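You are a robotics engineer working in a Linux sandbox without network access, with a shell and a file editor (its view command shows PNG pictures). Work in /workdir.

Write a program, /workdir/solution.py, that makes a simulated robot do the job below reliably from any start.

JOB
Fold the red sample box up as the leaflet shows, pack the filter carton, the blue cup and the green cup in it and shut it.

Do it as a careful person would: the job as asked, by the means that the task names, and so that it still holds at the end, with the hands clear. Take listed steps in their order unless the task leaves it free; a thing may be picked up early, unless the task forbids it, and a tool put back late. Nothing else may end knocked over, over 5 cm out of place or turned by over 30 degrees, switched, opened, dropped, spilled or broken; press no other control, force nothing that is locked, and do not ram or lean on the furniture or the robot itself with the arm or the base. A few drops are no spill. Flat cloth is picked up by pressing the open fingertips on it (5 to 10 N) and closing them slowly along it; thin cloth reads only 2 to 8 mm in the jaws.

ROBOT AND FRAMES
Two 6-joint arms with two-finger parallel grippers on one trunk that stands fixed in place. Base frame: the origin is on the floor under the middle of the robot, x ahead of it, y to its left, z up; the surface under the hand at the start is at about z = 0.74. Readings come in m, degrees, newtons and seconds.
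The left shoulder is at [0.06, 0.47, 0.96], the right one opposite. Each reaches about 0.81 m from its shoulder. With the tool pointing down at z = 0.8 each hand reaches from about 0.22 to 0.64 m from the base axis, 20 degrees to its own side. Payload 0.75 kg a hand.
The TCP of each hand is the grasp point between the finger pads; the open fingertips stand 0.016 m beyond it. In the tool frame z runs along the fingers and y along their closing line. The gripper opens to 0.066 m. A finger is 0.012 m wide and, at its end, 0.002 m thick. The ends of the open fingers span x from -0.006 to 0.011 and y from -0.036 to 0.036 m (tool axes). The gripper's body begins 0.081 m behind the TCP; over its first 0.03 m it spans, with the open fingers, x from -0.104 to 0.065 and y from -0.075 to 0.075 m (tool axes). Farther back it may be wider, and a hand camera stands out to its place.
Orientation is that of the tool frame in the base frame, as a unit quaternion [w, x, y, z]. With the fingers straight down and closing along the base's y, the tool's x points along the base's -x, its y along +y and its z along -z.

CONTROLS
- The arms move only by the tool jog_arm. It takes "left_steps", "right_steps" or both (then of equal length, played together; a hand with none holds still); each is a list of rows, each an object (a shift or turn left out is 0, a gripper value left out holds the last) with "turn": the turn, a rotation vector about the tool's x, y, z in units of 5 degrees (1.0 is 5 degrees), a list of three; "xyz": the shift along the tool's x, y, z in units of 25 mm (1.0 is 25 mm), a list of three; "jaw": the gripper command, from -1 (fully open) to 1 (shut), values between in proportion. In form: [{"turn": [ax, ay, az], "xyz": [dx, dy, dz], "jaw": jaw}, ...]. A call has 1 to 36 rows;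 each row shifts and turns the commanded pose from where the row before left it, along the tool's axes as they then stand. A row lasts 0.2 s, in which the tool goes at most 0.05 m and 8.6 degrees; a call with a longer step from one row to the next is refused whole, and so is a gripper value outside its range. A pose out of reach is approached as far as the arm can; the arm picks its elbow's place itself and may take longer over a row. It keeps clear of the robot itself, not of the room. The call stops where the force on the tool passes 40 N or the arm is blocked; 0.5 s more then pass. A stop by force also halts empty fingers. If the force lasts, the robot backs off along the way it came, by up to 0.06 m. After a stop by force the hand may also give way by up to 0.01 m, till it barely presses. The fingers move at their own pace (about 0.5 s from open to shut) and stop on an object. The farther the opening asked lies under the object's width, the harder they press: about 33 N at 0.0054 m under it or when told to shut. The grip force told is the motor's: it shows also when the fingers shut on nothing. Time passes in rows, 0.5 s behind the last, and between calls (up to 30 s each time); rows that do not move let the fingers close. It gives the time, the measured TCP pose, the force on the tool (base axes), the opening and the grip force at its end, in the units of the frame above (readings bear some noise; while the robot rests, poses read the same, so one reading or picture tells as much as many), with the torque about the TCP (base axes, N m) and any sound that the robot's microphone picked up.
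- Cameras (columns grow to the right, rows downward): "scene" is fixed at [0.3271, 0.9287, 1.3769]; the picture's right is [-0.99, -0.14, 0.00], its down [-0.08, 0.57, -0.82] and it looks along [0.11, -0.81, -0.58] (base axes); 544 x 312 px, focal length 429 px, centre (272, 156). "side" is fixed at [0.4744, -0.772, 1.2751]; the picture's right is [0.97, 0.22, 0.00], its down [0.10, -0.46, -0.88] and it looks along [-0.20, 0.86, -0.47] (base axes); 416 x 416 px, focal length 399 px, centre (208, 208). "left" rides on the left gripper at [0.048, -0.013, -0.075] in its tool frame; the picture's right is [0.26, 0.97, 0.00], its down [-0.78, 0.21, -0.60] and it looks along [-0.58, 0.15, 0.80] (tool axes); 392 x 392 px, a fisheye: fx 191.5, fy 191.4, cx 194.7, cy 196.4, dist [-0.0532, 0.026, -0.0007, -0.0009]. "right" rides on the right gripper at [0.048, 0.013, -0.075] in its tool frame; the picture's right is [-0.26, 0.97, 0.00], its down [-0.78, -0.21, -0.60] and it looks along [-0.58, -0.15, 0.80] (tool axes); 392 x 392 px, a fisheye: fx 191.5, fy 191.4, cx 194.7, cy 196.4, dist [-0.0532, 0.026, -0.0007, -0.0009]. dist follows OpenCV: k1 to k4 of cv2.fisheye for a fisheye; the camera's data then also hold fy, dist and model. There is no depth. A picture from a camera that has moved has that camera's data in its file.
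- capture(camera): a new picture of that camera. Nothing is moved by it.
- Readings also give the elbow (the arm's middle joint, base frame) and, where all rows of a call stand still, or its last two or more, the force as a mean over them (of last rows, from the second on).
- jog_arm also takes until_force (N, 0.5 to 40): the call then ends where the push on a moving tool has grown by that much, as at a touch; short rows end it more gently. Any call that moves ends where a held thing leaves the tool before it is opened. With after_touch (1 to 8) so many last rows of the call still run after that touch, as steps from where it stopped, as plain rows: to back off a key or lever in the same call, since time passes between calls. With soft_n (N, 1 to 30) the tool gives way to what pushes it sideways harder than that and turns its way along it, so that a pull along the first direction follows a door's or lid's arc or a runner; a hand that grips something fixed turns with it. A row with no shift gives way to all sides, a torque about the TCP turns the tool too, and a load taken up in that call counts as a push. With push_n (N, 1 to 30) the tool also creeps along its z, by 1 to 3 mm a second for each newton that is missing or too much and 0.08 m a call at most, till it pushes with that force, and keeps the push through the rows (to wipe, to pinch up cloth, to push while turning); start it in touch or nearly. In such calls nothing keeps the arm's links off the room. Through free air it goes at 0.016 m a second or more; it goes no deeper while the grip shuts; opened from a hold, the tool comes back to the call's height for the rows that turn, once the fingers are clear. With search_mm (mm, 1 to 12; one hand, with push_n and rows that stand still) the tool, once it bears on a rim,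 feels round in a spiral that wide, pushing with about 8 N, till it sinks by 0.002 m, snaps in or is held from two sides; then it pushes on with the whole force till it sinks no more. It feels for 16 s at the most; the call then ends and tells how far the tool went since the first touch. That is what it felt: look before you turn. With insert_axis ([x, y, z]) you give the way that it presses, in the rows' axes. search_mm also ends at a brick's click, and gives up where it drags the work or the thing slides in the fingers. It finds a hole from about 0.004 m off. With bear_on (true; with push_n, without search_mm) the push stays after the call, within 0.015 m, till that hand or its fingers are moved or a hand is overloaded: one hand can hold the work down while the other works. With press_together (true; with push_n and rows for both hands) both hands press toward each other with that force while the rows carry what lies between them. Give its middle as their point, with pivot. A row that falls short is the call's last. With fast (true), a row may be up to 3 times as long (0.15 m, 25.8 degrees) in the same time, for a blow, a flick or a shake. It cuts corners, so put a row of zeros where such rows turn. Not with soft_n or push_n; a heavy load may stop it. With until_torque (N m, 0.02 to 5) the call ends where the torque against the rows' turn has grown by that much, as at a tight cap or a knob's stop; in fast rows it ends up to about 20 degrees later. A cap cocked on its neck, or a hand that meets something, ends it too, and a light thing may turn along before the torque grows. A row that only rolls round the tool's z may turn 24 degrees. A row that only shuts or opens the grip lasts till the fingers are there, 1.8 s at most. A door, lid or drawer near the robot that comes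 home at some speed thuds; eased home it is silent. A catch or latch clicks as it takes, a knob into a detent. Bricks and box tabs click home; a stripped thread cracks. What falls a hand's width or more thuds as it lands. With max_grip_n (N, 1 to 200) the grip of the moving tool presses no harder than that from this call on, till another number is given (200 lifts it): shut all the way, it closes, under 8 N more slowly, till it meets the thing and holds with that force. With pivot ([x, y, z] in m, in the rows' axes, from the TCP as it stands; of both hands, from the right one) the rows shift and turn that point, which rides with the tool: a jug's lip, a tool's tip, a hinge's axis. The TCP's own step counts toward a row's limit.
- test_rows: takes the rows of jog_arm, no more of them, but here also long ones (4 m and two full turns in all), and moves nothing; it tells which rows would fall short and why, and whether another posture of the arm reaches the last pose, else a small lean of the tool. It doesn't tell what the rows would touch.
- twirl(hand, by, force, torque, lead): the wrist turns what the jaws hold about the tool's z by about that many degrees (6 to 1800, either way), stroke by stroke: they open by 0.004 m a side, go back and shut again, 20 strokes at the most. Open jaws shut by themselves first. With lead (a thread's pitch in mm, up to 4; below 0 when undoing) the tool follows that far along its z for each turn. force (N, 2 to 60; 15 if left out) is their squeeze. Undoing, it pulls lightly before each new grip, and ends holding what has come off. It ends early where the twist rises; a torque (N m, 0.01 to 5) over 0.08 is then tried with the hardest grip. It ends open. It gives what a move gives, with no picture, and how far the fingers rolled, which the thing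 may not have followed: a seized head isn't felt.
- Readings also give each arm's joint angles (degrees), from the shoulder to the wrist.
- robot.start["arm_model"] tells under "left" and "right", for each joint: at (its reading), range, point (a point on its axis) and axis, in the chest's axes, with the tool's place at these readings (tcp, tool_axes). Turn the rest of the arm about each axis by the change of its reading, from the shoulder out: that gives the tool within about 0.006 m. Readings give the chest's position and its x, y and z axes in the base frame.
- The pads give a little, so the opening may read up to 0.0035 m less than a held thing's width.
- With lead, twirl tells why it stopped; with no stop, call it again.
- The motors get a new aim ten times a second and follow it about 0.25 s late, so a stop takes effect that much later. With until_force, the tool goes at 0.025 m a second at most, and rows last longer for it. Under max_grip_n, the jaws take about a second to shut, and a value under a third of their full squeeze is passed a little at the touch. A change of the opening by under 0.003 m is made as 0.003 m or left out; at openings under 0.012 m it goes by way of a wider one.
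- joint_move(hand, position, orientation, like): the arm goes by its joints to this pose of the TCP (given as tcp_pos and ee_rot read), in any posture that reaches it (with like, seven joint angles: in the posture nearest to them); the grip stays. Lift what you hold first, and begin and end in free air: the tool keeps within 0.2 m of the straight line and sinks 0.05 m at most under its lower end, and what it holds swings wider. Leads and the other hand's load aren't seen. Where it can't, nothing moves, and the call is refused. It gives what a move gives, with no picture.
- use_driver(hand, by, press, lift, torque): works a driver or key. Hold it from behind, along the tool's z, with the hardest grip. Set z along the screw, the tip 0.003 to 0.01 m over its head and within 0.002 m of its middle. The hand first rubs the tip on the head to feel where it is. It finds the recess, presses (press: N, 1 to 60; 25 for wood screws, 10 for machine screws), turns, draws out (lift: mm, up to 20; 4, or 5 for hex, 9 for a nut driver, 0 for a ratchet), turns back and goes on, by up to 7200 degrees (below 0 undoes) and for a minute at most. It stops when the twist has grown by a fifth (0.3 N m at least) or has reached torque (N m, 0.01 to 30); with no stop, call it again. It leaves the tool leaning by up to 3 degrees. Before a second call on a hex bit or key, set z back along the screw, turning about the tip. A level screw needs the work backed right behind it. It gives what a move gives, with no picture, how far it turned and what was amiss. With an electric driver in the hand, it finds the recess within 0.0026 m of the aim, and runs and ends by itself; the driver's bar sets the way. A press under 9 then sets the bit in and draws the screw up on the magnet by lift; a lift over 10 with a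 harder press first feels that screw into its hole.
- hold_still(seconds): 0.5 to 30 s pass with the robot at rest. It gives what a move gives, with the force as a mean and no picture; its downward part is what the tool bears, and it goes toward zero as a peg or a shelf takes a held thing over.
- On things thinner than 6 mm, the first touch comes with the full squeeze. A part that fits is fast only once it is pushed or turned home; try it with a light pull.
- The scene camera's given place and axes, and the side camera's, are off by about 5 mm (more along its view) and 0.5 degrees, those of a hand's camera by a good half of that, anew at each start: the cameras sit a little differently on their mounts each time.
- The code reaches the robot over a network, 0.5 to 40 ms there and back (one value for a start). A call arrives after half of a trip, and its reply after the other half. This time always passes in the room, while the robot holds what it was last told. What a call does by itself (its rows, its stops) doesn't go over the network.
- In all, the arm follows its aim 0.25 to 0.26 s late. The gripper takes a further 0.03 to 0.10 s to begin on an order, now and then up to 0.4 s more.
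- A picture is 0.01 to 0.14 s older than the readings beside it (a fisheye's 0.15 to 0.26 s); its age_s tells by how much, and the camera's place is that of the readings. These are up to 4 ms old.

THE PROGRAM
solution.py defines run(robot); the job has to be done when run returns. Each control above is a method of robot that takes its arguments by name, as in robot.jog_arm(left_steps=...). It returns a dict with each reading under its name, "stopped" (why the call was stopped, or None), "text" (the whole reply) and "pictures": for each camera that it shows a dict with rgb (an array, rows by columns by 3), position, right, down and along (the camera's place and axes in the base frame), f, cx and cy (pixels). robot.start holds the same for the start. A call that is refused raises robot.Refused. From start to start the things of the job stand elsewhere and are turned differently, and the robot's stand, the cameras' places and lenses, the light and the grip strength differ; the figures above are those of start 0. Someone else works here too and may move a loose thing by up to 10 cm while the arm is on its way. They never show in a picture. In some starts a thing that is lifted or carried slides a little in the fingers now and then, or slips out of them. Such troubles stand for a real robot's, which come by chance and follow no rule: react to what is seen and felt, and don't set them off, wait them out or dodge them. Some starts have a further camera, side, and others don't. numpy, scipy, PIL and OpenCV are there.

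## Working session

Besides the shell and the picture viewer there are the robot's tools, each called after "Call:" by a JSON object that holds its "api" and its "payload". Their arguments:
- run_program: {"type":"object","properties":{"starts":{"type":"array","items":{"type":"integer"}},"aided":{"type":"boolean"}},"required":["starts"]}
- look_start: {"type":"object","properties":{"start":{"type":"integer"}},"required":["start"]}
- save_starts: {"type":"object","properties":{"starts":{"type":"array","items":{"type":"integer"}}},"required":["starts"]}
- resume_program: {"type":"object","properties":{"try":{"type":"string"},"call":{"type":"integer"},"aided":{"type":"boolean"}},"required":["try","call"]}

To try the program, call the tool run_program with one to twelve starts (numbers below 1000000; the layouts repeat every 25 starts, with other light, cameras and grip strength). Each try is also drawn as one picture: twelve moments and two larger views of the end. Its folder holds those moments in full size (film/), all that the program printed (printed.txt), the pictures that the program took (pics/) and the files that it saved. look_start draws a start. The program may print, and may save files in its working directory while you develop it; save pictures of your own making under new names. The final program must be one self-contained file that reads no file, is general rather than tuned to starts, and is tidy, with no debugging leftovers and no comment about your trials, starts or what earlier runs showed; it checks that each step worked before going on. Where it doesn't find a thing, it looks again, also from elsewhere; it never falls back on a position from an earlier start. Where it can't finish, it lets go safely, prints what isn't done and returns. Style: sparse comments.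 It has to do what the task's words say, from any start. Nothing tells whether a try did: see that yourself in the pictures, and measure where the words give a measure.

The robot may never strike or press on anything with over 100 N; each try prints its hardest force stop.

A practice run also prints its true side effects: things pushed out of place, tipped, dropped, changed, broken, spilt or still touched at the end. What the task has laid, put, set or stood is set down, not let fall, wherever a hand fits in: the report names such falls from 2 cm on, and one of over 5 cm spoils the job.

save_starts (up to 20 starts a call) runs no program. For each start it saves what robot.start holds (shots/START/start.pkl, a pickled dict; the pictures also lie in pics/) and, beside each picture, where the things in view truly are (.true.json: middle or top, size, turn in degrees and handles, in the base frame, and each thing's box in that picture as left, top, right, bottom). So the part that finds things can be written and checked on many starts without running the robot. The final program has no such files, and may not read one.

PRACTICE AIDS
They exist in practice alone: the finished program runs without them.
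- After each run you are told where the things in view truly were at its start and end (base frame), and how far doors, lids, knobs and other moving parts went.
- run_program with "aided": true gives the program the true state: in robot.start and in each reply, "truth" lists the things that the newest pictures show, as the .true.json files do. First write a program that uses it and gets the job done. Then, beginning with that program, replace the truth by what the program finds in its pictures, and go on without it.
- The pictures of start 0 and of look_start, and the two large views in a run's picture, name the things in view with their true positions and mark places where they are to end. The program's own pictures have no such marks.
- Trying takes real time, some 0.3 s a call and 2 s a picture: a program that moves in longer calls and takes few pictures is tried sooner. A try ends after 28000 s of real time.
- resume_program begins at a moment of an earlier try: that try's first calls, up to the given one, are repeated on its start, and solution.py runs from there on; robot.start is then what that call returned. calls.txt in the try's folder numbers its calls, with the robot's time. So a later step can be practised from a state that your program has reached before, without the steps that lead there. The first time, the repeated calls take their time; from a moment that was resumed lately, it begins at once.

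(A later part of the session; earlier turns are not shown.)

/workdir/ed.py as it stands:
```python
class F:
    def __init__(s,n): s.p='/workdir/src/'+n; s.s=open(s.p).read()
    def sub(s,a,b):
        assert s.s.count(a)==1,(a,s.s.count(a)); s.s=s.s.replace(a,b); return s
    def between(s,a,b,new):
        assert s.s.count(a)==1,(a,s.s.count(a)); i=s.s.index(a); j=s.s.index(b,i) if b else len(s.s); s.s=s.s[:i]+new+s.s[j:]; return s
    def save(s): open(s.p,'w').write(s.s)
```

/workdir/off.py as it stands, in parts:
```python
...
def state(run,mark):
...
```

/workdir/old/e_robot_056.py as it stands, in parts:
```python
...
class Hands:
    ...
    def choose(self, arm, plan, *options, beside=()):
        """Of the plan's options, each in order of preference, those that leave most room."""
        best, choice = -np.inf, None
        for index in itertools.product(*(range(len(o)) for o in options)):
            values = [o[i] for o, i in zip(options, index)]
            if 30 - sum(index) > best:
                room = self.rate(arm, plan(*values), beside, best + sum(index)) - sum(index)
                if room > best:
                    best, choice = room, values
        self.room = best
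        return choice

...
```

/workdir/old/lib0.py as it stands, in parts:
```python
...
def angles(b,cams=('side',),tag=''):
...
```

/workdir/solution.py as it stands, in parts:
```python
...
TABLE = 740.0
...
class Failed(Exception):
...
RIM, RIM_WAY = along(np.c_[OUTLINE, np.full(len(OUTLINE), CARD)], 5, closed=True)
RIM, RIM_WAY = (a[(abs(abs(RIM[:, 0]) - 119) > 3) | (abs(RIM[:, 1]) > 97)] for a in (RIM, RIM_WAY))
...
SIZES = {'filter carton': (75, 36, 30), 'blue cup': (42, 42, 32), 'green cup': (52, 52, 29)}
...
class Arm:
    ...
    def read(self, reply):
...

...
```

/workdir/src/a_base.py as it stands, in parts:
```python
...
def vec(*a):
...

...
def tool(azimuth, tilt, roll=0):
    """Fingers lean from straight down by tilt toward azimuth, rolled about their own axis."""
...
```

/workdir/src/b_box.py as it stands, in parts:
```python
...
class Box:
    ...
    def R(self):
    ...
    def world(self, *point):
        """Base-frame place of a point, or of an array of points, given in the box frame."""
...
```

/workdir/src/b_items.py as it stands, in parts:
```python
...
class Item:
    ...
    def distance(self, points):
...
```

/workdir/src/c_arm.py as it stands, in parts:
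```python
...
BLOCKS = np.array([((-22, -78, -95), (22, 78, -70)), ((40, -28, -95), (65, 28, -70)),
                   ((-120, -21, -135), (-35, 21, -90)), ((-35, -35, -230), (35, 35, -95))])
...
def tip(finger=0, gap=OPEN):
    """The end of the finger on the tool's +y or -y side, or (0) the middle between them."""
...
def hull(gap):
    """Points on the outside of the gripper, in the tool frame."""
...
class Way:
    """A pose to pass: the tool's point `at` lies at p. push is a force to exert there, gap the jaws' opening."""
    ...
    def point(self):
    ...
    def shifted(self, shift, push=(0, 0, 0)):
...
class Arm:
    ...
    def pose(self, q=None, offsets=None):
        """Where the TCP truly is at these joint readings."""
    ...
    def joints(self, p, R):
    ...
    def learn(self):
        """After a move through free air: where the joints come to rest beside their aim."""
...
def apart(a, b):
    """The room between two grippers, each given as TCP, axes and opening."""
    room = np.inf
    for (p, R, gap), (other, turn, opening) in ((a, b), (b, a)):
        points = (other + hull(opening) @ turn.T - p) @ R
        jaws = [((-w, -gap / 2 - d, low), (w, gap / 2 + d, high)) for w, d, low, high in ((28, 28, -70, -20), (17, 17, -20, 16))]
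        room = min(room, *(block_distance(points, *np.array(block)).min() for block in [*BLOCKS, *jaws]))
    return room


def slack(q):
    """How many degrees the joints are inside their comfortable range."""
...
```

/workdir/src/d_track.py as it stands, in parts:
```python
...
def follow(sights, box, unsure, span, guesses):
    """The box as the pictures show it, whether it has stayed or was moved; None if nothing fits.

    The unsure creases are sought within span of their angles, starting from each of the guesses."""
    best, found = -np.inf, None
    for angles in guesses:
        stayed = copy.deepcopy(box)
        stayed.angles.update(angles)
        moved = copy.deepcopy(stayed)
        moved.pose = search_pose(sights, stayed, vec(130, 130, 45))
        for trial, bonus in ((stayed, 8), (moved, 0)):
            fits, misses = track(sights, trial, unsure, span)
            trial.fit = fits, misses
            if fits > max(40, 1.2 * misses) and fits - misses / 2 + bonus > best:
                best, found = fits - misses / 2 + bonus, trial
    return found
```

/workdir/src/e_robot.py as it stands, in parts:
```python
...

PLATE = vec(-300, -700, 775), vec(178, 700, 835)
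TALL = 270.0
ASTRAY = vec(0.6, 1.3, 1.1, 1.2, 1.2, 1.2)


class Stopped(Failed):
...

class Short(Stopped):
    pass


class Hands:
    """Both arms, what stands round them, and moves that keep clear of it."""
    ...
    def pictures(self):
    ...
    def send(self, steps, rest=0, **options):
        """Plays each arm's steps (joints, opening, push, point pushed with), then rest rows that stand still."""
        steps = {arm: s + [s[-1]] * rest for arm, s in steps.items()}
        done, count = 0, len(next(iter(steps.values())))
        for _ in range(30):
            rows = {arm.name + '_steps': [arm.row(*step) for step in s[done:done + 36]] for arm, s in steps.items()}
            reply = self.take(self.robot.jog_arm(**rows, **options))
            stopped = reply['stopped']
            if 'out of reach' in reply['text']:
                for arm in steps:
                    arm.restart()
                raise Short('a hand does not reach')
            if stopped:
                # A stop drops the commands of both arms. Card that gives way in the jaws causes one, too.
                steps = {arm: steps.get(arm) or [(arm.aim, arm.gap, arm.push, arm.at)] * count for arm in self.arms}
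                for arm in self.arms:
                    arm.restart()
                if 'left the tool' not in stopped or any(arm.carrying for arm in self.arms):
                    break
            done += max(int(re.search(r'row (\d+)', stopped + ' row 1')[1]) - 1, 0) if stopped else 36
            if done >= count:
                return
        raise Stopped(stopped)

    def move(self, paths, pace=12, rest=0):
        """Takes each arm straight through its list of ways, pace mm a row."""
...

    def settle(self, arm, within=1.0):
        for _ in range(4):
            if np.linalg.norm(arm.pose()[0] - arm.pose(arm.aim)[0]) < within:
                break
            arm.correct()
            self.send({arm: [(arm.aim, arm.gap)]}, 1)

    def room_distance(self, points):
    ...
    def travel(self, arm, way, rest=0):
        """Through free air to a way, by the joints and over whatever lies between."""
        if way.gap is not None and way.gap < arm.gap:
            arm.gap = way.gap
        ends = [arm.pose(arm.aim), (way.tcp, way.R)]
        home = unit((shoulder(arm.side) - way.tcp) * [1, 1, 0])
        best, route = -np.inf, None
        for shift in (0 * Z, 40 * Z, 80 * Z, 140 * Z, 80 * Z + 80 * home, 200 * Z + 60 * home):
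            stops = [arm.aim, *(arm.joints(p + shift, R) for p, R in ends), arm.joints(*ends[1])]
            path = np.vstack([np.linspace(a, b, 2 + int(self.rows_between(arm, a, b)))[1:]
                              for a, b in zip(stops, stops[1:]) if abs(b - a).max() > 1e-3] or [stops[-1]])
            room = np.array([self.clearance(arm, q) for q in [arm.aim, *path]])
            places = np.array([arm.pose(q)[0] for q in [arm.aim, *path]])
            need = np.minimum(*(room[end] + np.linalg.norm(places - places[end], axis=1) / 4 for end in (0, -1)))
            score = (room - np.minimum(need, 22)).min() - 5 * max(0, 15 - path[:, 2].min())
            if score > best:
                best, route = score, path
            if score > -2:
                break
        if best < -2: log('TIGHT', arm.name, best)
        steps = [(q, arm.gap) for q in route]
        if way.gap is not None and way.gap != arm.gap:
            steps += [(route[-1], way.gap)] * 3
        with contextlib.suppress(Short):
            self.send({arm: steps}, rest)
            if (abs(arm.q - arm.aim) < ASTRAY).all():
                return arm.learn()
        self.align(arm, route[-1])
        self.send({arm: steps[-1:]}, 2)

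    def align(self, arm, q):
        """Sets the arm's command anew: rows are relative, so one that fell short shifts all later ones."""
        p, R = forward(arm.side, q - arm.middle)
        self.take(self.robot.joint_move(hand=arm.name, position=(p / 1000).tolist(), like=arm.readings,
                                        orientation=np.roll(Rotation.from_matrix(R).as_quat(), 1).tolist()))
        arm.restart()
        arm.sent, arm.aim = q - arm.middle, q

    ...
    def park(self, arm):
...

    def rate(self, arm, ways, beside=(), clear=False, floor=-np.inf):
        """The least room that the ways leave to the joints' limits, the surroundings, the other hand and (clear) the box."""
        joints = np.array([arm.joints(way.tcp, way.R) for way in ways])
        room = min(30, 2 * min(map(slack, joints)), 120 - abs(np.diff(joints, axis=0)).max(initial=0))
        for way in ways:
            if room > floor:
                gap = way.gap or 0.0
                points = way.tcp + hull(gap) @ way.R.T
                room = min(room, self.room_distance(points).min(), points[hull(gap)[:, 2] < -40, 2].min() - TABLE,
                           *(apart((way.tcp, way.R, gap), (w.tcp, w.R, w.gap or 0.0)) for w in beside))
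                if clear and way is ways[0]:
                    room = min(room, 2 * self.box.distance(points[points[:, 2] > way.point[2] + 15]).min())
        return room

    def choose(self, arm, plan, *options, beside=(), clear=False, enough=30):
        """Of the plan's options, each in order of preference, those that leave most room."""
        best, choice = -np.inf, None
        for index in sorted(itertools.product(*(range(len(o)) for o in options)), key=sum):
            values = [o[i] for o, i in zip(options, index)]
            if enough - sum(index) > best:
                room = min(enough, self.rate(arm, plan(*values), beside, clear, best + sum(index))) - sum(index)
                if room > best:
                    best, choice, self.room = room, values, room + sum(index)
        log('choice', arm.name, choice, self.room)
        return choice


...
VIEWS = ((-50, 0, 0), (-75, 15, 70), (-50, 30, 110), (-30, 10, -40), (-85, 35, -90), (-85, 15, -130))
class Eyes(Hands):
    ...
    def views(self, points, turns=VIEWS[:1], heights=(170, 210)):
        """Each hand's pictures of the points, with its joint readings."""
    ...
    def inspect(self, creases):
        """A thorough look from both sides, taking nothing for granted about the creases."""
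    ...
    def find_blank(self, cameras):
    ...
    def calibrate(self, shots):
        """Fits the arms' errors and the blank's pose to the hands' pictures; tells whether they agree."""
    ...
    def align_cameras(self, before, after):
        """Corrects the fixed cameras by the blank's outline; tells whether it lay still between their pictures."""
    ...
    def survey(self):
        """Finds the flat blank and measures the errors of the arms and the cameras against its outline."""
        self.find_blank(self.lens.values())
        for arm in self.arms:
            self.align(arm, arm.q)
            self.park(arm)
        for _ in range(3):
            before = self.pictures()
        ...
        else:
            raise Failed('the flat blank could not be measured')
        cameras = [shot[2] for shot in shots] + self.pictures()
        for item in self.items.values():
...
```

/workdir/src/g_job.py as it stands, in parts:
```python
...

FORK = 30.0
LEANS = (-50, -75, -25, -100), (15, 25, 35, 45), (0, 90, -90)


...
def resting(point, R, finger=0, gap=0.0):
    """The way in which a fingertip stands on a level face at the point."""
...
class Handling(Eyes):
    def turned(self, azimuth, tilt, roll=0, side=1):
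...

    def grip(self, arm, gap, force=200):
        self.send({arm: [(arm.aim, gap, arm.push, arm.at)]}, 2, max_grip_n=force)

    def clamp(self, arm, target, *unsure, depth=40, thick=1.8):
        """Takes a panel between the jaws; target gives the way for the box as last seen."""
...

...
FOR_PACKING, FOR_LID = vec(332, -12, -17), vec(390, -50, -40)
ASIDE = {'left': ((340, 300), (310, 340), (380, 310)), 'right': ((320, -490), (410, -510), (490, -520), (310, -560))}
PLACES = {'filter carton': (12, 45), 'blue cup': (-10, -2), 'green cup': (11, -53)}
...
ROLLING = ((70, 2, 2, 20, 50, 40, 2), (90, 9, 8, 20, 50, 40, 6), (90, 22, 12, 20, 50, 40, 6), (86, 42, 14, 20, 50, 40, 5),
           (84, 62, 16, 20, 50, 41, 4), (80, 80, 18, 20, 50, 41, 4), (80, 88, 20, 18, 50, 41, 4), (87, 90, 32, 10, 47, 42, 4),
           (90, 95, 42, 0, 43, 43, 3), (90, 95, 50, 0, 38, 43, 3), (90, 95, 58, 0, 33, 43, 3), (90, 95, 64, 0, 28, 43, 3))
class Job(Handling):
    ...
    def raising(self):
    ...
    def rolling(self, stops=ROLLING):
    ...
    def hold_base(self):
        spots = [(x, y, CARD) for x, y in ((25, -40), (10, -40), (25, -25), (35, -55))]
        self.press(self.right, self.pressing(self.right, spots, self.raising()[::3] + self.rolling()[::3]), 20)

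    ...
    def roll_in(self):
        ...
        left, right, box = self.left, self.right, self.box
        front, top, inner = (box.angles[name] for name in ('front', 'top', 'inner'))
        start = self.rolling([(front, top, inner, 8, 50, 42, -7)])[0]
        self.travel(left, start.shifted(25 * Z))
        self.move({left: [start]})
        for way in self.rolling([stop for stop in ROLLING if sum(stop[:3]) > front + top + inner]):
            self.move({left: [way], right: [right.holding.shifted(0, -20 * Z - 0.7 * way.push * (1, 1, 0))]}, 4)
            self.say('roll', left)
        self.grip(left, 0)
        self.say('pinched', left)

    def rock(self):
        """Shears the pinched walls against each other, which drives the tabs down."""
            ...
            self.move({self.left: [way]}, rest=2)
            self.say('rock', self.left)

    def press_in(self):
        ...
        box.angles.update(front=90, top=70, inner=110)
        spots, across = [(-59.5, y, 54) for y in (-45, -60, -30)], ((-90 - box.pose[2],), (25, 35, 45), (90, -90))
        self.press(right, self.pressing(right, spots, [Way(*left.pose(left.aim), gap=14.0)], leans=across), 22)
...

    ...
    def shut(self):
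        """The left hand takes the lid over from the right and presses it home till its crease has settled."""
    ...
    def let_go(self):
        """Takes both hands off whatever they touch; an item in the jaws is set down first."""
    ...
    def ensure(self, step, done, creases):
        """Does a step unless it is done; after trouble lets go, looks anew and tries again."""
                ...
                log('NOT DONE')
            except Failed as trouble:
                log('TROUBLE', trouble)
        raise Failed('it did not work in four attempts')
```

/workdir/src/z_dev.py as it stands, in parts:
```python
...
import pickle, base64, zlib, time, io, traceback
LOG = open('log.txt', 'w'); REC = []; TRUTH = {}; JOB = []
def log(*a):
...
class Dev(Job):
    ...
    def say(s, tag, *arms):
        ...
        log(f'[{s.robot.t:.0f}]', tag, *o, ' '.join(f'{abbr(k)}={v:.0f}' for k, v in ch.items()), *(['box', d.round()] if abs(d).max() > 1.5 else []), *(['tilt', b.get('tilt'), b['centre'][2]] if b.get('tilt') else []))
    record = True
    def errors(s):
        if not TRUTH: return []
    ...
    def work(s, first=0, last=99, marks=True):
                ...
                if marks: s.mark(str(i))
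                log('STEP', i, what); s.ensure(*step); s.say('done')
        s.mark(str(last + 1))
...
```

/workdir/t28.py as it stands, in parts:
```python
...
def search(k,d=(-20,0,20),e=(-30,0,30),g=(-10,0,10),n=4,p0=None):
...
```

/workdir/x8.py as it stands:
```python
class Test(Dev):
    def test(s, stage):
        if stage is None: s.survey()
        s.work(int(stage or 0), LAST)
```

```bash
cd /workdir; sed -n '/STEP 10/,$p' runs/077_start10/log.txt | grep -v "^align" | cut -c1-250 | head -75; grep -E "^cal|gauge" runs/077_start10/log.txt; sed -n '/STEP 10/,$p' runs/077_start15/log.txt | grep -v "^align" | cut -c1-330 | tail -14
```

```text
STEP 10 lock the front wall
[697] look clamp d=2 err [0.1, 1.2, 0.7] sR=81(84)
[702] clamped r aim [-0.0, -95.6, 29.1] err [-0.6, 0.7, -0.2] F [-3.0, -2.0, 4.0] w 1.9 sR=81
[706] look slide d=2 err [-0.6, 0.5, 0.2]
[712] look raise_front d=1 err [-0.1, 1.1, -0.2]
[724] under l aim [-145.0, 74.0, 3.8] err [2.2, -0.3, -0.8] F [-7.0, 2.0, 4.0] w 66.0 front=1 back=1 sR=84 box [-1.0, -3.0, 0.0] tilt 2 0.7
choice right [(25, -40, 3.0), -50, 15, -90] 11.2
[733] look press d=6 err [1.3, -0.9, 0.3]
[741] look raise_front d=2 err [-1.1, 0.7, 0.4] front=0(7)
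[750] raised l aim [-62.3, 44.0, 93.7] err [1.1, 5.1, -2.0] F [-17.0, 10.0, 0.0] w 66.0 r aim [24.5, -36.0, 3.5] err [-0.9, -0.3, 0.3] F [-1.0, -7.0, 28.0] w 0.0 feL=89 front=89 top=5 inner=4 back=0 feR=89
[757] look raise_front d=2 err [2.1, -0.5, -0.2] front=49(48)
[764] roll l aim [-98.5, 44.0, 90.6] err [0.6, -0.6, 1.4] F [4.0, -3.0, -7.0] w 49.8 feL=87 front=71 top=2 inner=2 feR=87
[766] roll l aim [-53.7, 44.0, 95.6] err [-0.6, 3.1, -3.7] F [-15.0, 8.0, 1.0] w 49.5 feL=93 front=91 top=9 inner=7 feR=96
[768] roll l aim [-41.2, 44.0, 90.6] err [-3.4, 3.1, -1.2] F [-23.0, 13.0, 10.0] w 48.4 feL=101 front=92 top=13 inner=10 feR=111 sR=83
[769] roll l aim [-33.4, 44.0, 81.4] err [-1.5, 3.5, 4.7] F [-24.0, 11.0, 17.0] w 48.3 feL=94 front=91 top=24 inner=12 feR=94 box [2.0, -2.0, -2.0]
[770] roll l aim [-25.7, 44.0, 67.9] err [2.1, 3.1, 0.0] F [-12.0, 7.0, 8.0] w 49.9 feL=98 front=92 sL=80 top=40 inner=28 feR=104 box [2.0, -2.0, -2.0]
[772] roll l aim [-26.1, 44.0, 55.2] err [3.5, 3.2, 0.3] F [5.0, -4.0, 8.0] w 50.5 feL=95 front=90 sL=83 top=54 inner=38 feR=95 box [2.0, -2.0, -2.0]
[773] roll l aim [-25.9, 44.0, 47.4] err [2.4, 3.2, 0.4] F [-9.0, 7.0, 6.0] w 50.5 feL=94 sL=85 top=60 inner=46 feR=94 sR=85 box [2.0, -2.0, -2.0]
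[774] roll l aim [-22.9, 44.0, 32.4] err [-1.3, 1.0, -3.6] F [-14.0, 9.0, 6.0] w 47.7 feL=93 sL=89 top=88 inner=44 feR=93 sR=89 box [2.0, -2.0, -2.0]
[775] roll l aim [-27.2, 44.0, 20.3] err [0.3, -0.6, -1.4] F [-14.0, 8.0, 5.0] w 42.3 feL=90 front=88 sL=90 top=97 inner=48 feR=90 sR=90 box [2.0, -2.0, -2.0]
[777] roll l aim [-31.6, 44.0, 16.3] err [0.2, -0.1, -0.9] F [4.0, -0.0, -2.0] w 38.9 inner=55 box [2.0, -2.0, -2.0]
[778] roll l aim [-36.5, 44.0, 12.9] err [1.8, -0.1, 0.7] F [23.0, -12.0, -2.0] w 33.6 top=97 inner=60 box [2.0, -1.0, -2.0]
[779] roll l aim [-40.4, 44.0, 10.9] err [3.5, 0.2, 2.6] F [15.0, -6.0, -3.0] w 28.5 top=97 inner=63 box [2.0, -1.0, -2.0]
STOP stopped in row 1 (right hand): the force on the tool passed its limit at 40 N (the readings are from after the stop); the commanded pose is now the me
TROUBLE stopped in row 1 (right hand): the force on the tool passed its limit at 40 N (the readings are from after the stop); the commanded pose is now the measured one
[804] look inspect d=16 err [2.2, 1.6, 0.1] front=52(52) top=44(55) inner=44(34)
[838] look inspect d=1 err [0.9, 1.2, 0.4] front=54(52) top=35(55) inner=53(34)
[871] look clamp d=1 err [2.2, 0.9, 0.3] top=35(55) inner=53(34) sR=85(85)
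[878] clamped r aim [-4.5, -95.1, 45.5] err [0.3, 1.1, 0.6] F [-0.0, -2.0, 0.0] w 1.9 feL=87 front=52 sL=83 top=54 inner=34 feR=87 sR=85
[884] look slide d=0 err [2.2, 0.2, -0.3] top=35(54) inner=53(34)
choice right [(25, -40, 3.0), -50, 15, -90] 11.3
[898] look press d=2 err [1.3, -1.6, 0.0] top=35(54) inner=53(34)
[915] roll l aim [-33.4, 44.0, 81.4] err [1.8, 5.9, -3.9] F [3.0, -2.0, 5.0] w 50.5  box [-0.0, 3.0, -0.0]
[916] roll l aim [-25.7, 44.0, 67.9] err [4.2, 6.2, 3.1] F [-13.0, 9.0, 12.0] w 50.3 feL=97 front=58 sL=86 top=73 inner=40 feR=94 sR=86 box [-0.0, 3.0, -0.0]
[917] roll l aim [-26.1, 44.0, 55.2] err [6.7, 5.8, 14.5] F [-7.0, 5.0, 26.0] w 50.5 feL=101 front=59 sL=89 top=78 inner=38 feR=97 sR=90 box [-0.0, 3.0, -0.0]
[918] roll l aim [-25.9, 44.0, 47.4] err [7.8, 5.9, 21.4] F [-22.0, 15.0, 29.0] w 50.7 feL=104 front=60 inner=37 feR=100 box [-0.0, 3.0, -0.0]
STOP stopped in row 2 (left hand): the force on the tool passed its limit at 40 N (the readings are from after the stop); the commanded pose is now the mea
TROUBLE stopped in row 2 (left hand): the force on the tool passed its limit at 40 N (the readings are from after the stop); the commanded pose is now the measured one
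[944] look inspect d=4 err [1.3, 1.0, 0.4] front=53(52) top=44(55) inner=43(34)
[979] look inspect d=1 err [0.5, 0.6, 0.5] front=53(52) top=37(55) inner=51(34)
choice right [(25, -40, 3.0), -50, 15, -90] 11.4
[1012] look press d=2 err [1.2, -1.4, 0.8] top=37(55) inner=51(34)
[1027] roll l aim [-33.4, 44.0, 81.4] err [0.4, 5.6, -5.5] F [9.0, -5.0, 1.0] w 49.8 feL=87 front=52 sL=83 top=55 inner=34 feR=86 sR=85 box [-0.0, 3.0, -1.0]
[1028] roll l aim [-25.7, 44.0, 67.9] err [5.2, 5.2, 3.4] F [-13.0, 9.0, 10.0] w 49.6 feL=98 front=60 sL=86 top=72 inner=40 feR=94 sR=86 box [-0.0, 3.0, -1.0]
[1030] roll l aim [-26.1, 44.0, 55.2] err [6.7, 5.5, 14.8] F [-3.0, 2.0, 27.0] w 49.8 feL=100 sL=90 top=78 inner=38 feR=96 sR=90 box [-0.0, 3.0, -1.0]
[1031] roll l aim [-25.9, 44.0, 47.4] err [7.6, 5.2, 21.3] F [-21.0, 13.0, 26.0] w 49.9 feL=103 front=61 inner=37 feR=99 box [-0.0, 3.0, -1.0]
STOP stopped in row 3 (left hand): the force on the tool passed its limit at 40 N (the readings are from after the stop); the commanded pose is now the mea
TROUBLE stopped in row 3 (left hand): the force on the tool passed its limit at 40 N (the readings are from after the stop); the commanded pose is now the measured one
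[1056] look inspect d=4 err [2.1, 0.0, 0.4] front=52(52) top=44(55) inner=45(34)
[1092] look inspect d=2 err [0.6, 0.1, 0.4] front=54(52) top=38(55) inner=49(34)
choice right [(25, -40, 3.0), -50, 15, -90] 11.6
[1126] look press d=3 err [1.9, -2.4, 0.8] top=38(55) inner=49(34)
[1141] roll l aim [-33.4, 44.0, 81.4] err [0.3, 5.3, -4.0] F [9.0, -5.0, 0.0] w 49.9 feL=87 front=52 sL=83 top=55 inner=34 feR=87 sR=85 box [1.0, 4.0, -1.0]
[1142] roll l aim [-25.7, 44.0, 67.9] err [2.6, 4.6, 3.1] F [-12.0, 7.0, 12.0] w 49.9 feL=96 front=56 sL=85 top=72 inner=40 feR=92 box [1.0, 4.0, -1.0]
[1144] roll l aim [-26.1, 44.0, 55.2] err [5.7, 4.9, 14.5] F [-6.0, 3.0, 25.0] w 50.3 feL=101 front=58 sL=89 top=78 inner=38 feR=97 sR=89 box [1.0, 4.0, -1.0]
[1144] roll l aim [-25.9, 44.0, 47.4] err [6.6, 4.7, 20.8] F [-20.0, 13.0, 28.0] w 50.3 feL=104 top=80 inner=36 feR=100 box [1.0, 4.0, -1.0]
STOP stopped in row 3 (left hand): the force on the tool passed its limit at 40 N (the readings are from after the stop); the commanded pose is now the mea
TROUBLE stopped in row 3 (left hand): the force on the tool passed its limit at 40 N (the readings are from after the stop); the commanded pose is now the measured one
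[1171] look inspect d=3 err [2.3, 1.0, 0.1] front=52(52) top=44(55) inner=44(34)
[1207] look inspect d=2 err [0.9, 0.4, 0.5] front=54(52) top=37(55) inner=50(34)
NOT DONE
File "solution.py", line 1860, in test File "solution.py", line 1827, in work File "solution.py", line 1757, in ensure raise Failed('it did not work in four attempts') <run_path>.Failed: it did not work in four attempts
END 649 1234.0 real 679
cal [333.1, -95.2, -12.9] [0.6, 2.6, 0.8, 4.1, 1.4, 1.1, 1.6, 2.3, 2.6, 1.0, 1.5, 2.7]
gauge [0.1, 3.8, 0.1] err [0.0, 0.0, 0.0]
[786] roll l aim [-27.2, 44.0, 20.3] err [0.8, -1.3, 0.0] F [-13.0, 10.0, 5.0] w 42.3 feL=92 top=98 inner=39 feR=92
[787] roll l aim [-31.6, 44.0, 16.3] err [-1.3, -0.6, -2.7] F [10.0, -6.0, -1.0] w 38.5 feL=90 inner=51 feR=91
[788] roll l aim [-36.5, 44.0, 12.9] err [-0.1, -0.4, -1.2] F [21.0, -12.0, -4.0] w 33.9 inner=57 feR=90
[790] roll l aim [-40.4, 44.0, 10.9] err [1.6, -0.4, 0.8] F [21.0, -12.0, -2.0] w 28.7 feL=90 front=90 top=97 inner=60
[791] pinched l aim [-40.4, 44.0, 10.9] err [-1.1, -0.1, 1.4] F [7.0, -2.0, -1.0] w 16.8 sL=88 top=78 inner=91 sR=88
[792] rock l aim [-65.6, 44.0, 9.0] err [-3.1, -0.1, 1.7] F [12.0, -9.0, -0.0] w 9.1 top=71 inner=109
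HEARD click, click
[794] rock l aim [-65.6, 44.0, 9.0] err [0.0, -0.5, 2.2] F [-17.0, 10.0, 4.0] w 8.4 front=90 top=80 inner=100
[795] rock l aim [-65.6, 44.0, 9.0] err [0.9, -0.2, 1.0] F [16.0, -11.0, -3.0] w 9.5 front=90
[796] rock l aim [-65.6, 44.0, 9.0] err [-0.1, -0.1, 1.5] F [-18.0, 13.0, 4.0] w 8.4 front=90
choice right [(-59.5, -30, 54), np.float64(-61.90374290470427), 25, 90] 4.1
SHORT 510 ['press_in', 'press', 'travel'] [('right', 'row 2: the arm would meet the other arm; short by 0.004 m and 0.0 degrees)')] 2
File "solution.py", line 1860, in test File "solution.py", line 1827, in work File "solution.py", line 1751, in ensure File "solution.py", line 1456, in fold_front File "solution.py", line 1433, in press_in File "solution.py", line 1170, in press File "solution.py", line 926, in travel File "solution.py", line 932, in align File
END 516 809.7 real 418
```

```bash
cd /workdir; cat > t49.py <<'E'
from off import *
j=state('077_start15',10); j.box.pose=vec(377,-93,-28); j.box.angles.update(front=90, top=70, inner=110)
L=Way(j.box.world(-65.6,44,9), j.turned(0,-2,-90), tip(1,8.4), gap=14.)
for y in (-30,-45,-60,-70):
  for az in (-90,-70,-50):
   for t in (25,35,45):
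    o=[]
    for ro in (90,-90):
        w=resting(j.box.world(-59.5,y,54), tool(az*-1+j.box.pose[2]+ (0), t, -ro))
        P=w.tcp+hull(0.)@w.R.T
        o.append(dict(sl=round(2*slack(j.right.joints(w.tcp,w.R))), room=round(j.room_distance(P).min()), ap=round(apart((w.tcp,w.R,0.),(L.tcp,L.R,14.))), ap25=round(apart((w.tcp+25*Z,w.R,0.),(L.tcp,L.R,14.))), box=round(2*j.box.distance(P[P[:,2]>w.point[2]+15]).min())))
    if az==-90: print(y,az,t,*o)
E
python3 t49.py
```

```text
-30 -90 25 {'sl': 5, 'room': 47, 'ap': 5, 'ap25': 2, 'box': 36} {'sl': 5, 'room': 56, 'ap': 5, 'ap25': 2, 'box': 36}
-30 -90 35 {'sl': -19, 'room': 35, 'ap': 12, 'ap25': 3, 'box': 37} {'sl': -17, 'room': 47, 'ap': 13, 'ap25': 3, 'box': 37}
-30 -90 45 {'sl': -65, 'room': 21, 'ap': 20, 'ap25': 3, 'box': 36} {'sl': -58, 'room': 38, 'ap': 20, 'ap25': 3, 'box': 36}
-45 -90 25 {'sl': 2, 'room': 47, 'ap': 19, 'ap25': 15, 'box': 36} {'sl': 2, 'room': 50, 'ap': 19, 'ap25': 15, 'box': 36}
-45 -90 35 {'sl': -18, 'room': 35, 'ap': 27, 'ap25': 15, 'box': 37} {'sl': -16, 'room': 41, 'ap': 27, 'ap25': 15, 'box': 37}
-45 -90 45 {'sl': -66, 'room': 21, 'ap': 31, 'ap25': 17, 'box': 36} {'sl': -59, 'room': 32, 'ap': 31, 'ap25': 17, 'box': 37}
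-60 -90 25 {'sl': -1, 'room': 45, 'ap': 34, 'ap25': 29, 'box': 36} {'sl': 0, 'room': 44, 'ap': 34, 'ap25': 29, 'box': 36}
-60 -90 35 {'sl': -16, 'room': 35, 'ap': 41, 'ap25': 30, 'box': 37} {'sl': -14, 'room': 34, 'ap': 41, 'ap25': 30, 'box': 37}
-60 -90 45 {'sl': -67, 'room': 21, 'ap': 42, 'ap25': 32, 'box': 36} {'sl': -60, 'room': 27, 'ap': 42, 'ap25': 32, 'box': 37}
-70 -90 25 {'sl': -3, 'room': 40, 'ap': 44, 'ap25': 39, 'box': 36} {'sl': -2, 'room': 41, 'ap': 44, 'ap25': 39, 'box': 36}
-70 -90 35 {'sl': -14, 'room': 31, 'ap': 50, 'ap25': 40, 'box': 37} {'sl': -13, 'room': 30, 'ap': 50, 'ap25': 40, 'box': 37}
-70 -90 45 {'sl': -68, 'room': 21, 'ap': 50, 'ap25': 42, 'box': 36} {'sl': -61, 'room': 22, 'ap': 50, 'ap25': 42, 'box': 37}
```

```bash
cd /workdir; python3 - <<'E'
from ed import F
f=F('e_robot.py')
f.sub("""class Short(Stopped):
    pass


""","")
f.sub("raise Short('a hand","raise Stopped('a hand")
f.sub("PLATE = vec(-300, -700, 775), vec(178, 700, 835)","PLATE = vec(-300, -700, 767), vec(186, 700, 843)")
f.sub("ASTRAY = vec(0.6, 1.3, 1.1, 1.2, 1.2, 1.2)","ASTRAY = vec(0.9, 2.4, 1.7, 1.8, 1.5, 2.2)")
f.between("        with contextlib.suppress(Short):","    def align(","""        self.send({arm: steps}, rest)
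        if (abs(arm.q - arm.aim) > ASTRAY).any():
            self.align(arm, arm.aim)
        elif way.tcp[2] < TABLE + 190:
            arm.learn()

""")
f.save()
f=F('c_arm.py')
f.sub("""    room = np.inf
    for (p, R, gap), (other""","""    room = np.inf
    for (p, R, gap), (other""").sub("""for block in [*BLOCKS, *jaws]))
    return room""","""for block in [*BLOCKS, *jaws]))
    return room - 6""").save()
f=F('g_job.py')
f.sub("spots, across = [(-59.5, y, 54) for y in (-45, -60, -30)], ((-90 - box.pose[2],), (25, 35, 45), (90, -90))","spots, across = [(-59.5, y, 54) for y in (-60, -70, -50)], ((-90 - box.pose[2],), (20, 14, 26), (90, -90))")
f.between("        front, top, inner = (box.angles[name]","        self.grip(left, 0)\n        self.say('pinched'","""        front, top, inner = (box.angles[name] for name in ('front', 'top', 'inner'))
        stops = [(front, top, inner, 8, 50, 42, -7)]
        if top + inner > 25:
            # With the inner wall bent already, the other finger has to set the front wall upright.
            stops = [(front, top, inner, 30, 62, 42, -7), (max(front, 68), top, inner, 30, 56, 40, 2), (84, top, inner, 28, 50, 40, 2)]
        ways = self.rolling(stops + [stop for stop in ROLLING if stop[1] + stop[2] > top + inner or top + inner < 25])
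        self.travel(left, ways[0].shifted(25 * Z))
        for way in ways:
            self.move({left: [way], right: [right.holding.shifted(0, -HOLD * Z - 0.7 * way.push * (1, 1, 0))]}, 4)
            self.say('roll', left, right)
""")
f.sub("self.say('pinched', left)","self.say('pinched', left, right)").sub("self.say('rock', self.left)","self.say('rock', *self.arms)")
f.sub("self.raising()[::3] + self.rolling()[::3]), 20)","self.raising()[::3] + self.rolling()[::3]), HOLD)").sub("FORK = 30.0\n","FORK = 30.0\nHOLD = 17.0\n")
f.sub("""            except Failed as trouble:
                log('TROUBLE'""","""            except (Failed, self.robot.Refused) as trouble:
                log('TROUBLE'""")
f.save()
f=F('z_dev.py')
f.sub("""    record = True
""","""        for key in FAULTS:
            if key in (tag, f'{s.step}{tag}'):
                FAULTS[key] -= 1
                if FAULTS[key] == 0: raise Failed('INJECTED ' + key)
    record = True; step = 0
""").sub("log('STEP', i, what);","s.step = i; log('STEP', i, what);").sub("; JOB = []","; JOB = []; FAULTS = {}").save()
E
cat > go <<'E'
#!/bin/bash
# [X='python'] ./go last [run:mark ...]
cd /workdir; l=$1; shift; python3 mk.py x8.py "$@"; echo "LAST=$l" >> solution.py; echo "$X" >> solution.py
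E
X="FAULTS={'pinched':1}" ./go 10 077_start10:10 077_start15:10
```

```text
077_start10 394 394 681.5 s capture
077_start15 426 426 682.7 s capture
```

Call:
{"api": "resume_program", "payload": {"try": "077_start10", "call": 394, "aided": true}}

```text
start 10: the program ran to its end; ended at 962 s after 147 calls; force stops 0; side effects: none; picture: runs/078_start10/film.png
truly, at the start (base frame, m): red sample box middle [0.333, -0.099, 0.741], turned -103.0 degrees; filter carton middle [0.437, 0.104, 0.755], turned -87.0 degrees; red sample box inside top [0.335, -0.099, 0.743], turned -103.0 degrees; blue cup middle [0.299, -0.312, 0.756], turned -31.0 degrees; green cup middle [0.478, -0.443, 0.754], turned -33.0 degrees; red sample box left front ear middle [0.272, 0.035, 0.741], turned to -0.0 degrees (shut 90.0, open 0.0); red sample box front wall middle [0.246, -0.079, 0.741], turned to -0.0 degrees (shut 90.0, open 0.0); red sample box left side middle [0.359, 0.014, 0.741], turned to 0.0 degrees (shut 90.0, open 0.0); red sample box wall top middle [0.219, -0.072, 0.741], turned to -0.0 degrees (shut 90.0, open 0.0); red sample box inner wall middle [0.193, -0.066, 0.741], turned to -0.0 degrees (shut 90.0, open 0.0); red sample box left back ear middle [0.445, -0.006, 0.741], turned to 0.0 degrees (shut 90.0, open 0.0); red sample box back wall middle [0.419, -0.119, 0.741], turned to -0.0 degrees (shut 90.0, open 0.0); red sample box right front ear middle [0.219, -0.191, 0.741], turned to -0.0 degrees (shut 90.0, open 0.0); red sample box right side middle [0.306, -0.212, 0.741], turned to 0.0 degrees (shut 90.0, open 0.0); red sample box left lid wing middle [0.527, -0.037, 0.741], turned to 0.0 degrees (shut 90.0, open 0.0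); red sample box right back ear middle [0.392, -0.232, 0.741], turned to 0.0 degrees (shut 90.0, open 0.0)
truly, at the end (base frame, m): red sample box middle [0.379, -0.091, 0.741], turned -120.0 degrees; filter carton middle [0.343, 0.293, 0.755], turned -1.0 degrees; red sample box inside top [0.38, -0.092, 0.743], turned -120.0 degrees; blue cup middle [0.409, -0.512, 0.756], turned -63.0 degrees; green cup middle [0.318, -0.493, 0.754], turned -34.0 degrees; red sample box wall top middle [0.326, -0.06, 0.791], turned to 89.3 degrees (shut 90.0, open 0.0); red sample box left front ear middle [0.358, -0.006, 0.766], turned to 89.6 degrees (shut 90.0, open 0.0); red sample box inner wall middle [0.329, -0.062, 0.766], turned to 89.9 degrees (shut 90.0, open 0.0); red sample box front wall middle [0.323, -0.059, 0.766], turned to 89.4 degrees (shut 90.0, open 0.0); red sample box left side middle [0.425, -0.012, 0.766], turned to 89.2 degrees (shut 90.0, open 0.0); red sample box right front ear middle [0.294, -0.114, 0.766], turned to 89.6 degrees (shut 90.0, open 0.0); red sample box left back ear middle [0.465, -0.067, 0.766], turned to 85.5 degrees (shut 90.0, open 0.0); red sample box right side middle [0.332, -0.17, 0.766], turned to 89.2 degrees (shut 90.0, open 0.0); red sample box right back ear middle [0.4, -0.178, 0.766], turned to 86.5 degrees (shut 90.0, open 0.0); red sample box back wall middle [0.455, -0.136, 0.741], turned to 0.0 degrees (shut 90.0, open 0.0); red sample box lid middle [0.527, -0.178, 0.741], turned to -0.0 degrees (shut 90.0, open 0.0)
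truly, parts that move: red sample box left front ear turns from 90 (shut) to 0 (open) degrees: -0 at the start, -10.7 to 146.5 on the way, 89.6 at the end; red sample box front wall turns from 90 (shut) to 0 (open) degrees: -0 at the start, -0 to 91.7 on the way, 89.4 at the end; red sample box left side turns from 90 (shut) to 0 (open) degrees: 0 at the start, 0 to 139.7 on the way, 89.2 at the end; red sample box wall top turns from 90 (shut) to 0 (open) degrees: -0 at the start, -0.1 to 97.6 on the way, 89.3 at the end; red sample box inner wall turns from 90 (shut) to 0 (open) degrees: -0 at the start, -0 to 110.3 on the way, 89.9 at the end; red sample box left back ear turns from 90 (shut) to 0 (open) degrees: 0 at the start, -10.6 to 144.9 on the way, 85.5 at the end; red sample box back wall turns from 90 (shut) to 0 (open) degrees: -0 at the start, -0.2 to 1.9 on the way, 0 at the end; red sample box right front ear turns from 90 (shut) to 0 (open) degrees: -0 at the start, -17.1 to 146 on the way, 89.6 at the end
```

```bash
cd /workdir; cat > R <<'E'
#!/bin/bash
# short log: drop aims
W=400 ./L "${1:-.}" $2 | grep -v '^align' | sed -E 's/ aim \[[^]]*\]//g; s/\.0([],])/\1/g; s/np.float64//g; s/, /,/g' | cut -c1-${W:-190}
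E
chmod +x R; ./R . 078
```

```text
== 078_start10
STEP 10 lock the front wall
[694] look clamp d=2 err [0,1.1,0.7] sR=86(84)
[699] clamped r err [-1.2,0.2,-0.4] F [0,2,5] w 1.9 sR=86
[704] look slide d=4 err [-0.4,-0.5,0.8]
[710] look raise_front d=1 err [-0.3,0.4,0.5]
[720] under l err [2.2,-0.2,0] F [-6,3,4] w 66.0 back=2 front=1 box [2,1,0] tilt 3 0.7
choice right [(25,-40,3.0),-50,15,-90] 5.3
[729] look press d=4 err [1,-1.3,0.4]
[735] look raise_front d=2 err [-0.4,0.3,0.4] front=0(9)
[744] raised l err [0.9,4.3,-1.7] F [-17,10,-0] w 66.0 r err [-0.8,-0.8,0] F [-1,-5,25] w 0.0 feR=89 sR=85 back=0 front=89 top=5 inner=4 feL=89
[751] look raise_front d=1 err [1,-0.9,0.5] front=48(48)
[756] roll l err [-0.9,-1.2,0.1] F [1,-2,4] w 49.9 r err [-0.6,-0.4,0.1] F [-1,-4,25] w 0.0 feR=87 front=48 top=1 inner=1 feL=87
[759] roll l err [1.8,-0.6,0.7] F [2,-2,-7] w 49.8 r err [-0.6,-0.3,0.1] F [-0,-2,25] w 0.0 front=71 top=2 inner=2
[762] roll l err [-0.6,2.4,-3] F [-16,8,1] w 49.5 r err [-0.6,-0.2,0.2] F [2,-6,24] w 0.0 feR=93 front=91 top=8 inner=7 feL=92
[763] roll l err [-2.9,2.9,-0.7] F [-21,11,8] w 48.6 r err [-0.1,-0.3,0.3] F [3,-5,25] w 0.0 feR=106 front=92 top=14 inner=11 feL=97
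[765] roll l err [-0.7,3.2,5.7] F [-18,9,17] w 48.1 r err [2.7,-1.9,0.2] F [2,-7,26] w 0.0 feR=92 front=91 top=23 inner=12 feL=94 box [4,-2,-3]
[766] roll l err [2.2,2.9,-0.2] F [-10,7,7] w 50.3 r err [2.6,-2,0.3] F [-0,-9,26] w 0.0 feR=99 sR=84 front=91 top=53 sL=81 inner=13 feL=101 box [4,-2,-3]
[767] roll l err [1.8,2.8,-0.7] F [3,-2,8] w 50.4 r err [2.6,-1.9,0.3] F [-0,-7,27] w 0.0 feR=92 sR=87 front=86 top=81 sL=87 feL=96 box [4,-2,-3]
[768] roll l err [1.3,3,-0.8] F [-10,8,7] w 50.4 r err [2.5,-1.9,0.3] F [-2,-11,27] w 0.0 feR=89 sR=90 top=94 sL=90 feL=92 box [4,-2,-3]
[770] roll l err [0.8,0.4,-1.1] F [-13,8,6] w 47.7 r err [2.5,-1.8,0.4] F [-2,-10,24] w 0.0 feR=90 front=88 top=95 sL=92 inner=33 box [4,-2,-3]
[770] roll l err [1.2,-0.4,0.3] F [-14,9,6] w 43.3 r err [2.5,-1.8,0.4] F [-3,-8,23] w 0.0 top=97 sL=90 inner=46 feL=90 box [4,-2,-3]
[771] roll l err [1.4,-0.2,-0.6] F [23,-12,-1] w 38.7 r err [2.5,-1.8,0.4] F [-4,-8,24] w 0.0 inner=55 box [4,-2,-3]
[772] roll l err [2.3,0.5,1] F [23,-11,-2] w 33.4 r err [2.5,-1.7,0.3] F [-2,-4,26] w 0.0 front=89 inner=61 box [4,-2,-3]
[773] roll l err [4.4,0.7,3.3] F [24,-12,-1] w 29.3 r err [1.9,-1.3,0.3] F [-1,-2,23] w 0.0  box [4,-1,-3]
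[774] pinched l err [4.3,0.3,3.9] F [20,-10,0] w 21.0 r err [1.3,-1,0.1] F [-1,-3,24] w 0.0 top=92 inner=70 box [3,0,-2]
TROUBLE INJECTED pinched
[796] look inspect d=21 err [1.4,1.1,-0.3] front=52(50) top=42(55) inner=45(34)
[832] look inspect d=1 err [0.7,0.7,-0] front=52(50) top=33(55) inner=55(34)
[864] look clamp d=1 err [1.3,-0.3,0] top=33(55) inner=55(34) sR=86(85)
[870] clamped r err [0.2,0.7,0.9] F [1,5,0] w 1.9 feR=87 sR=85 front=50 top=55 sL=83 inner=34 feL=86 box [-0,2,-0]
[876] look slide d=2 err [2,-0.6,0.3] top=33(55) inner=55(34)
choice right [(25,-40,3.0),-50,15,-90] 5.3
[890] look press d=1 err [1.3,-1.7,0.5] top=33(55) inner=55(34)
[905] roll l err [-0.5,0.3,1.5] F [2,-2,4] w 61.5 r err [-0.1,0.4,0.3] F [-2,-6,26] w 0.0  box [1,2,-0]
[907] roll l err [-1.2,0.8,-1.4] F [-11,8,4] w 55.5 r err [0,0.6,0.3] F [-1,-6,25] w 0.0 front=58 top=62 inner=36 box [1,2,-0]
[910] roll l err [-2.8,-0.6,-2.8] F [-11,8,3] w 49.6 r err [0,0.6,0.2] F [-1,-6,24] w 0.0 feR=87 front=74 top=62 inner=37 feL=90 box [1,3,-0]
[910] roll l err [-1.5,-0.5,-1.9] F [-10,6,3] w 49.6 r err [0.1,0.7,0.2] F [-3,-5,26] w 0.0 front=76 top=65 sL=86 inner=42 feL=92 box [1,3,-0]
[912] roll l err [-1.1,-0.6,-1.8] F [-12,7,5] w 49.6 r err [0.1,0.7,0.2] F [-3,-8,25] w 0.0 feR=89 sR=88 front=78 top=68 sL=89 inner=48 feL=90 box [1,3,-0]
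[913] roll l err [-0.5,-2,2.3] F [-13,8,8] w 46.8 r err [0,0.8,0.2] F [-3,-9,25] w 0.0 sR=90 front=80 top=62 sL=90 inner=65 feL=89 box [1,3,-0]
[914] roll l err [-0.8,-1.6,-1.7] F [-16,9,4] w 42.0 r err [0,0.8,0.2] F [-3,-5,26] w 0.0 feR=89 front=86 top=75 inner=69 box [1,3,-0]
[915] roll l err [-1.9,-1.1,-3.4] F [23,-12,-4] w 38.4 r err [0.2,1,0.2] F [-3,-3,24] w 0.0 sR=89 front=88 top=86 inner=66 box [1,3,-0]
[916] roll l err [-0.6,-0.9,-2.2] F [24,-13,-4] w 33.3 r err [0.2,1,0.2] F [-3,-4,25] w 0.0 top=89 inner=67 box [1,3,-0]
[917] roll l err [0,-0.8,-1.3] F [23,-12,-5] w 28.6 r err [0.2,1,0.2] F [-2,-3,24] w 0.0 front=89 top=91 inner=70 feL=90 box [1,3,-0]
[919] pinched l err [-4,-0.9,-0.4] F [9,-4,-1] w 8.3 r err [1.4,1,0.3] F [-2,-4,22] w 0.0 sR=88 front=90 top=70 sL=88 inner=110 box [2,2,-0]
[920] rock l err [1.2,-0.9,0.6] F [24,-14,-8] w 9.5 r err [1,1.4,0.5] F [-2,-4,22] w 0.0  box [2,3,-0]
[921] rock l err [-1.7,-1.2,1.1] F [-21,11,4] w 8.3 r err [0.3,1.9,0.3] F [-1,-3,22] w 0.0 top=78 inner=102 box [1,4,1]
[922] rock l err [-0.4,-1,-0.1] F [22,-13,-5] w 9.5 r err [0.3,2,0.3] F [-2,-4,23] w 0.0 top=78 inner=103 box [1,4,1]
HEARD click,click
[924] rock l err [-2.2,-0.9,0.4] F [-22,11,4] w 8.3 r err [0,2.2,0.3] F [-2,-3,21] w 0.0 sR=89 top=81 sL=89 inner=100 box [1,4,1]
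choice right [(-59.5,-70,54),(-59.52920699017511),14,90] 22.7
[941] pressed l err [0.3,0.1,0.2] F [-7,2,2] w 8.3 r err [-0.2,1.5,-0.4] F [-1,0,26] w 0.0  box [3,3,1]
[943] eased l err [0.4,-0,0.2] F [0,0,-0] w 14.3 r err [-0,1.4,-0.9] F [0,-2,21] w 0.0 top=87 inner=92 box [3,3,1]
[962] look fold_front d=4 err [0.4,-0.4,-0.3] front=89(89)
[962] done front=89 top=89 inner=90
END 541 961.6 real 183
```

```bash
cd /workdir; ls runs | tail -4
grep -n "log(\|self.say\|self.room\b\|trial.fit" src/[a-g]_*.py | cut -c1-110 | wc -l; sed -n '/    def let_go/,$p' src/g_job.py
```

```text
077_start15
077_start16
077_start3
078_start10
37
    def let_go(self):
        """Takes both hands off whatever they touch; an item in the jaws is set down first."""
        for arm in self.arms:
            arm.restart()
        for arm in self.arms:
            p, R = arm.pose()
            if arm.carrying and arm.width > 25:
                with contextlib.suppress(Stopped):
                    self.move({arm: [Way(p + Z * (TABLE + 12 - arm.where(tip(0, 0))[2]), R)]}, 4)
            arm.carrying = False
            self.grip(arm, min(max(arm.width + 12, 24), OPEN))
        if self.in_hand:
            self.items[self.in_hand].pose, self.in_hand = None, None
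        for arm in self.arms:
            p, R = arm.pose()
            self.move({arm: [Way(p - 45 * R[:, 2] + 10 * Z, R)]}, 8)
        for arm in self.arms:
            self.park(arm)
            self.align(arm, arm.aim)

    def steps(self):
        """What is to be done, how to do it, how to tell that it is done, and the creases that it may change."""
        def beyond(name, angle):
            return lambda: self.box.angles[name] > angle
        call, hinges = functools.partial, ('back', 'lid', 'flap')
        for name in sorted(SIZES, key=lambda n: self.items[n].pose[1]):
            yield f'move the {name} aside', call(self.put_aside, name), call(self.is_aside, name), ()
        yield 'bring the blank within reach', self.drag_blank, call(self.lies_at, FOR_SIDES, (10, 14, 5)), ()
        for arm in self.arms:
            side = 'side', arm.side
            yield f'fold the {arm.name} side', call(self.fold_side, arm), beyond(side, 70), (side,)
        for ear in (('back ear', 1), ('front ear', 1), ('back ear', -1), ('front ear', -1)):
            yield f'fold a {ear[0]}', call(self.fold_ear, ear), beyond(ear, 72), (ear, ('side', ear[1]))
        yield 'lock the front wall', self.fold_front, beyond('front', 80), ('front', 'top', 'inner')
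        yield 'raise the back wall', self.raise_back, beyond('back', 28), hinges
        for wing in (('wing', -1), ('wing', 1)):
            yield 'fold a wing', call(self.fold_wing, wing[1]), beyond(wing, 74), ('back', wing)
        yield 'fold the flap', self.fold_flap, beyond('flap', 50), hinges
        for name in SIZES:
            yield f'pack the {name}', call(self.pack, name), call(self.is_packed, name), ()
        yield 'shut the lid', self.shut, lambda: self.box.angles['back'] + self.box.angles['lid'] > 174, hinges

    def ensure(self, step, done, creases):
        """Does a step unless it is done; after trouble lets go, looks anew and tries again."""
        for attempt in range(5):
            try:
                if attempt:
                    self.let_go()
                    self.inspect(creases)
                if not done() and attempt < 4:
                    step()
                if done():
                    return
                log('NOT DONE')
            except (Failed, self.robot.Refused) as trouble:
                log('TROUBLE', trouble)
        raise Failed('it did not work in four attempts')
```

```bash
cd /workdir; python3 - <<'E'
from ed import F
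f=F('g_job.py')
s=f.s; i=s.index("    def let_go(self):"); j=s.index("    def steps(self):"); letgo=s[i:j]; f.s=s[:i]+s[j:]
i=f.s.index("    def grip(self, arm, gap"); j=f.s.index("    def clamp("); grip=f.s[i:j]; f.s=f.s[:i]+f.s[j:]
f.sub("""        for name in SIZES:
            yield f'pack""","""        for name in [*SIZES] * 2:
            yield f'pack""")
f.sub("""            yield f'fold a {ear[0]}', call""","""            yield f'fold the {ear[0]}s', call""").sub("yield 'fold a wing'","yield 'fold the wings'")
f.between("    def ensure(self",None,'''    def ensure(self, step, done, creases):
        """Does a step unless it is done; after trouble lets go, looks anew and tries again."""
        reason = 'the step does not hold'
        for attempt in range(ATTEMPTS + 1):
            try:
                if attempt:
                    self.let_go()
                    self.inspect(creases)
                if not done() and attempt < ATTEMPTS:
                    step()
                if done():
                    return
                log('NOT DONE')
            except (Failed, self.robot.Refused) as trouble:
                reason = trouble
                log('TROUBLE', trouble)
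        raise Failed(reason)


def run(robot):
    job, undone = Job(robot), ['find the blank and the things', 'fold, pack and shut the box']
    try:
        job.survey()
        steps = list(job.steps())
        while steps:
            undone = [step[0] for step in steps]
            job.ensure(*steps.pop(0)[1:])
    except (Failed, robot.Refused) as trouble:
        with contextlib.suppress(Failed, robot.Refused):
            job.let_go()
        print(f'Gave up ({trouble}). Not done:', '; '.join(dict.fromkeys(undone)))
    else:
        print('The box is folded, packed and shut.')
''')
f.sub("ASIDE = {","ATTEMPTS = 5\nASIDE = {")
f.save()
f=F('e_robot.py')
f.sub("    def settle(self, arm",grip+"    def settle(self, arm")
f.sub("    def rate(self, arm",letgo+"    def rate(self, arm")
f.sub("best, choice, self.room = room, values, room + sum(index)","best, choice = room, values").sub("log('choice', arm.name, choice, self.room)","log('choice', arm.name, choice, best)")
f.between("""        for arm in self.arms:
            self.align(arm, arm.q)
            self.park(arm)""","""        cameras = [shot[2] for shot in shots] + self.pictures()""","""        for arm in self.arms:
            self.align(arm, arm.q)
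        for _ in range(ATTEMPTS):
            try:
                for arm in self.arms:
                    arm.offsets = np.zeros(18)
                    self.park(arm)
                before = self.pictures()
                self.find_blank(before)
                shots = self.views(self.box.world(RIM), VIEWS, (110, 150))
                if self.calibrate(shots) and self.align_cameras(before, self.pictures()):
                    break
            except Stopped:
                self.let_go()
        else:
            raise Failed('the flat blank could not be measured')
""")
f.sub("TALL = 270.0\n","TALL = 270.0\nATTEMPTS = 5\n")
f.save()
F('g_job.py').sub("ATTEMPTS = 5\n","").save()
F('d_track.py').sub("            trial.fit = fits, misses\n","").save()
E
cat > final.py <<'E'
"""builds the final solution.py without the development hooks"""
import glob,re,py_compile,sys
src=''.join(open(f).read() for f in sorted(glob.glob('/workdir/src/[a-y]_*.py')))
src=''.join(l for l in src.splitlines(True) if not re.match(r"\s*(if .*: )?(self\.say|log)\(",l))
assert 'say(' not in src and not re.search(r'(?<![.\w])log\(',src) and 'truth' not in src
out=sys.argv[1] if len(sys.argv)>1 else '/workdir/solution.py'
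open(out,'w').write(src); py_compile.compile(out,doraise=True); print(len(src.splitlines()),'lines')
E
python3 final.py /tmp/f.py; ./go 21
```

```text
1744 lines
```

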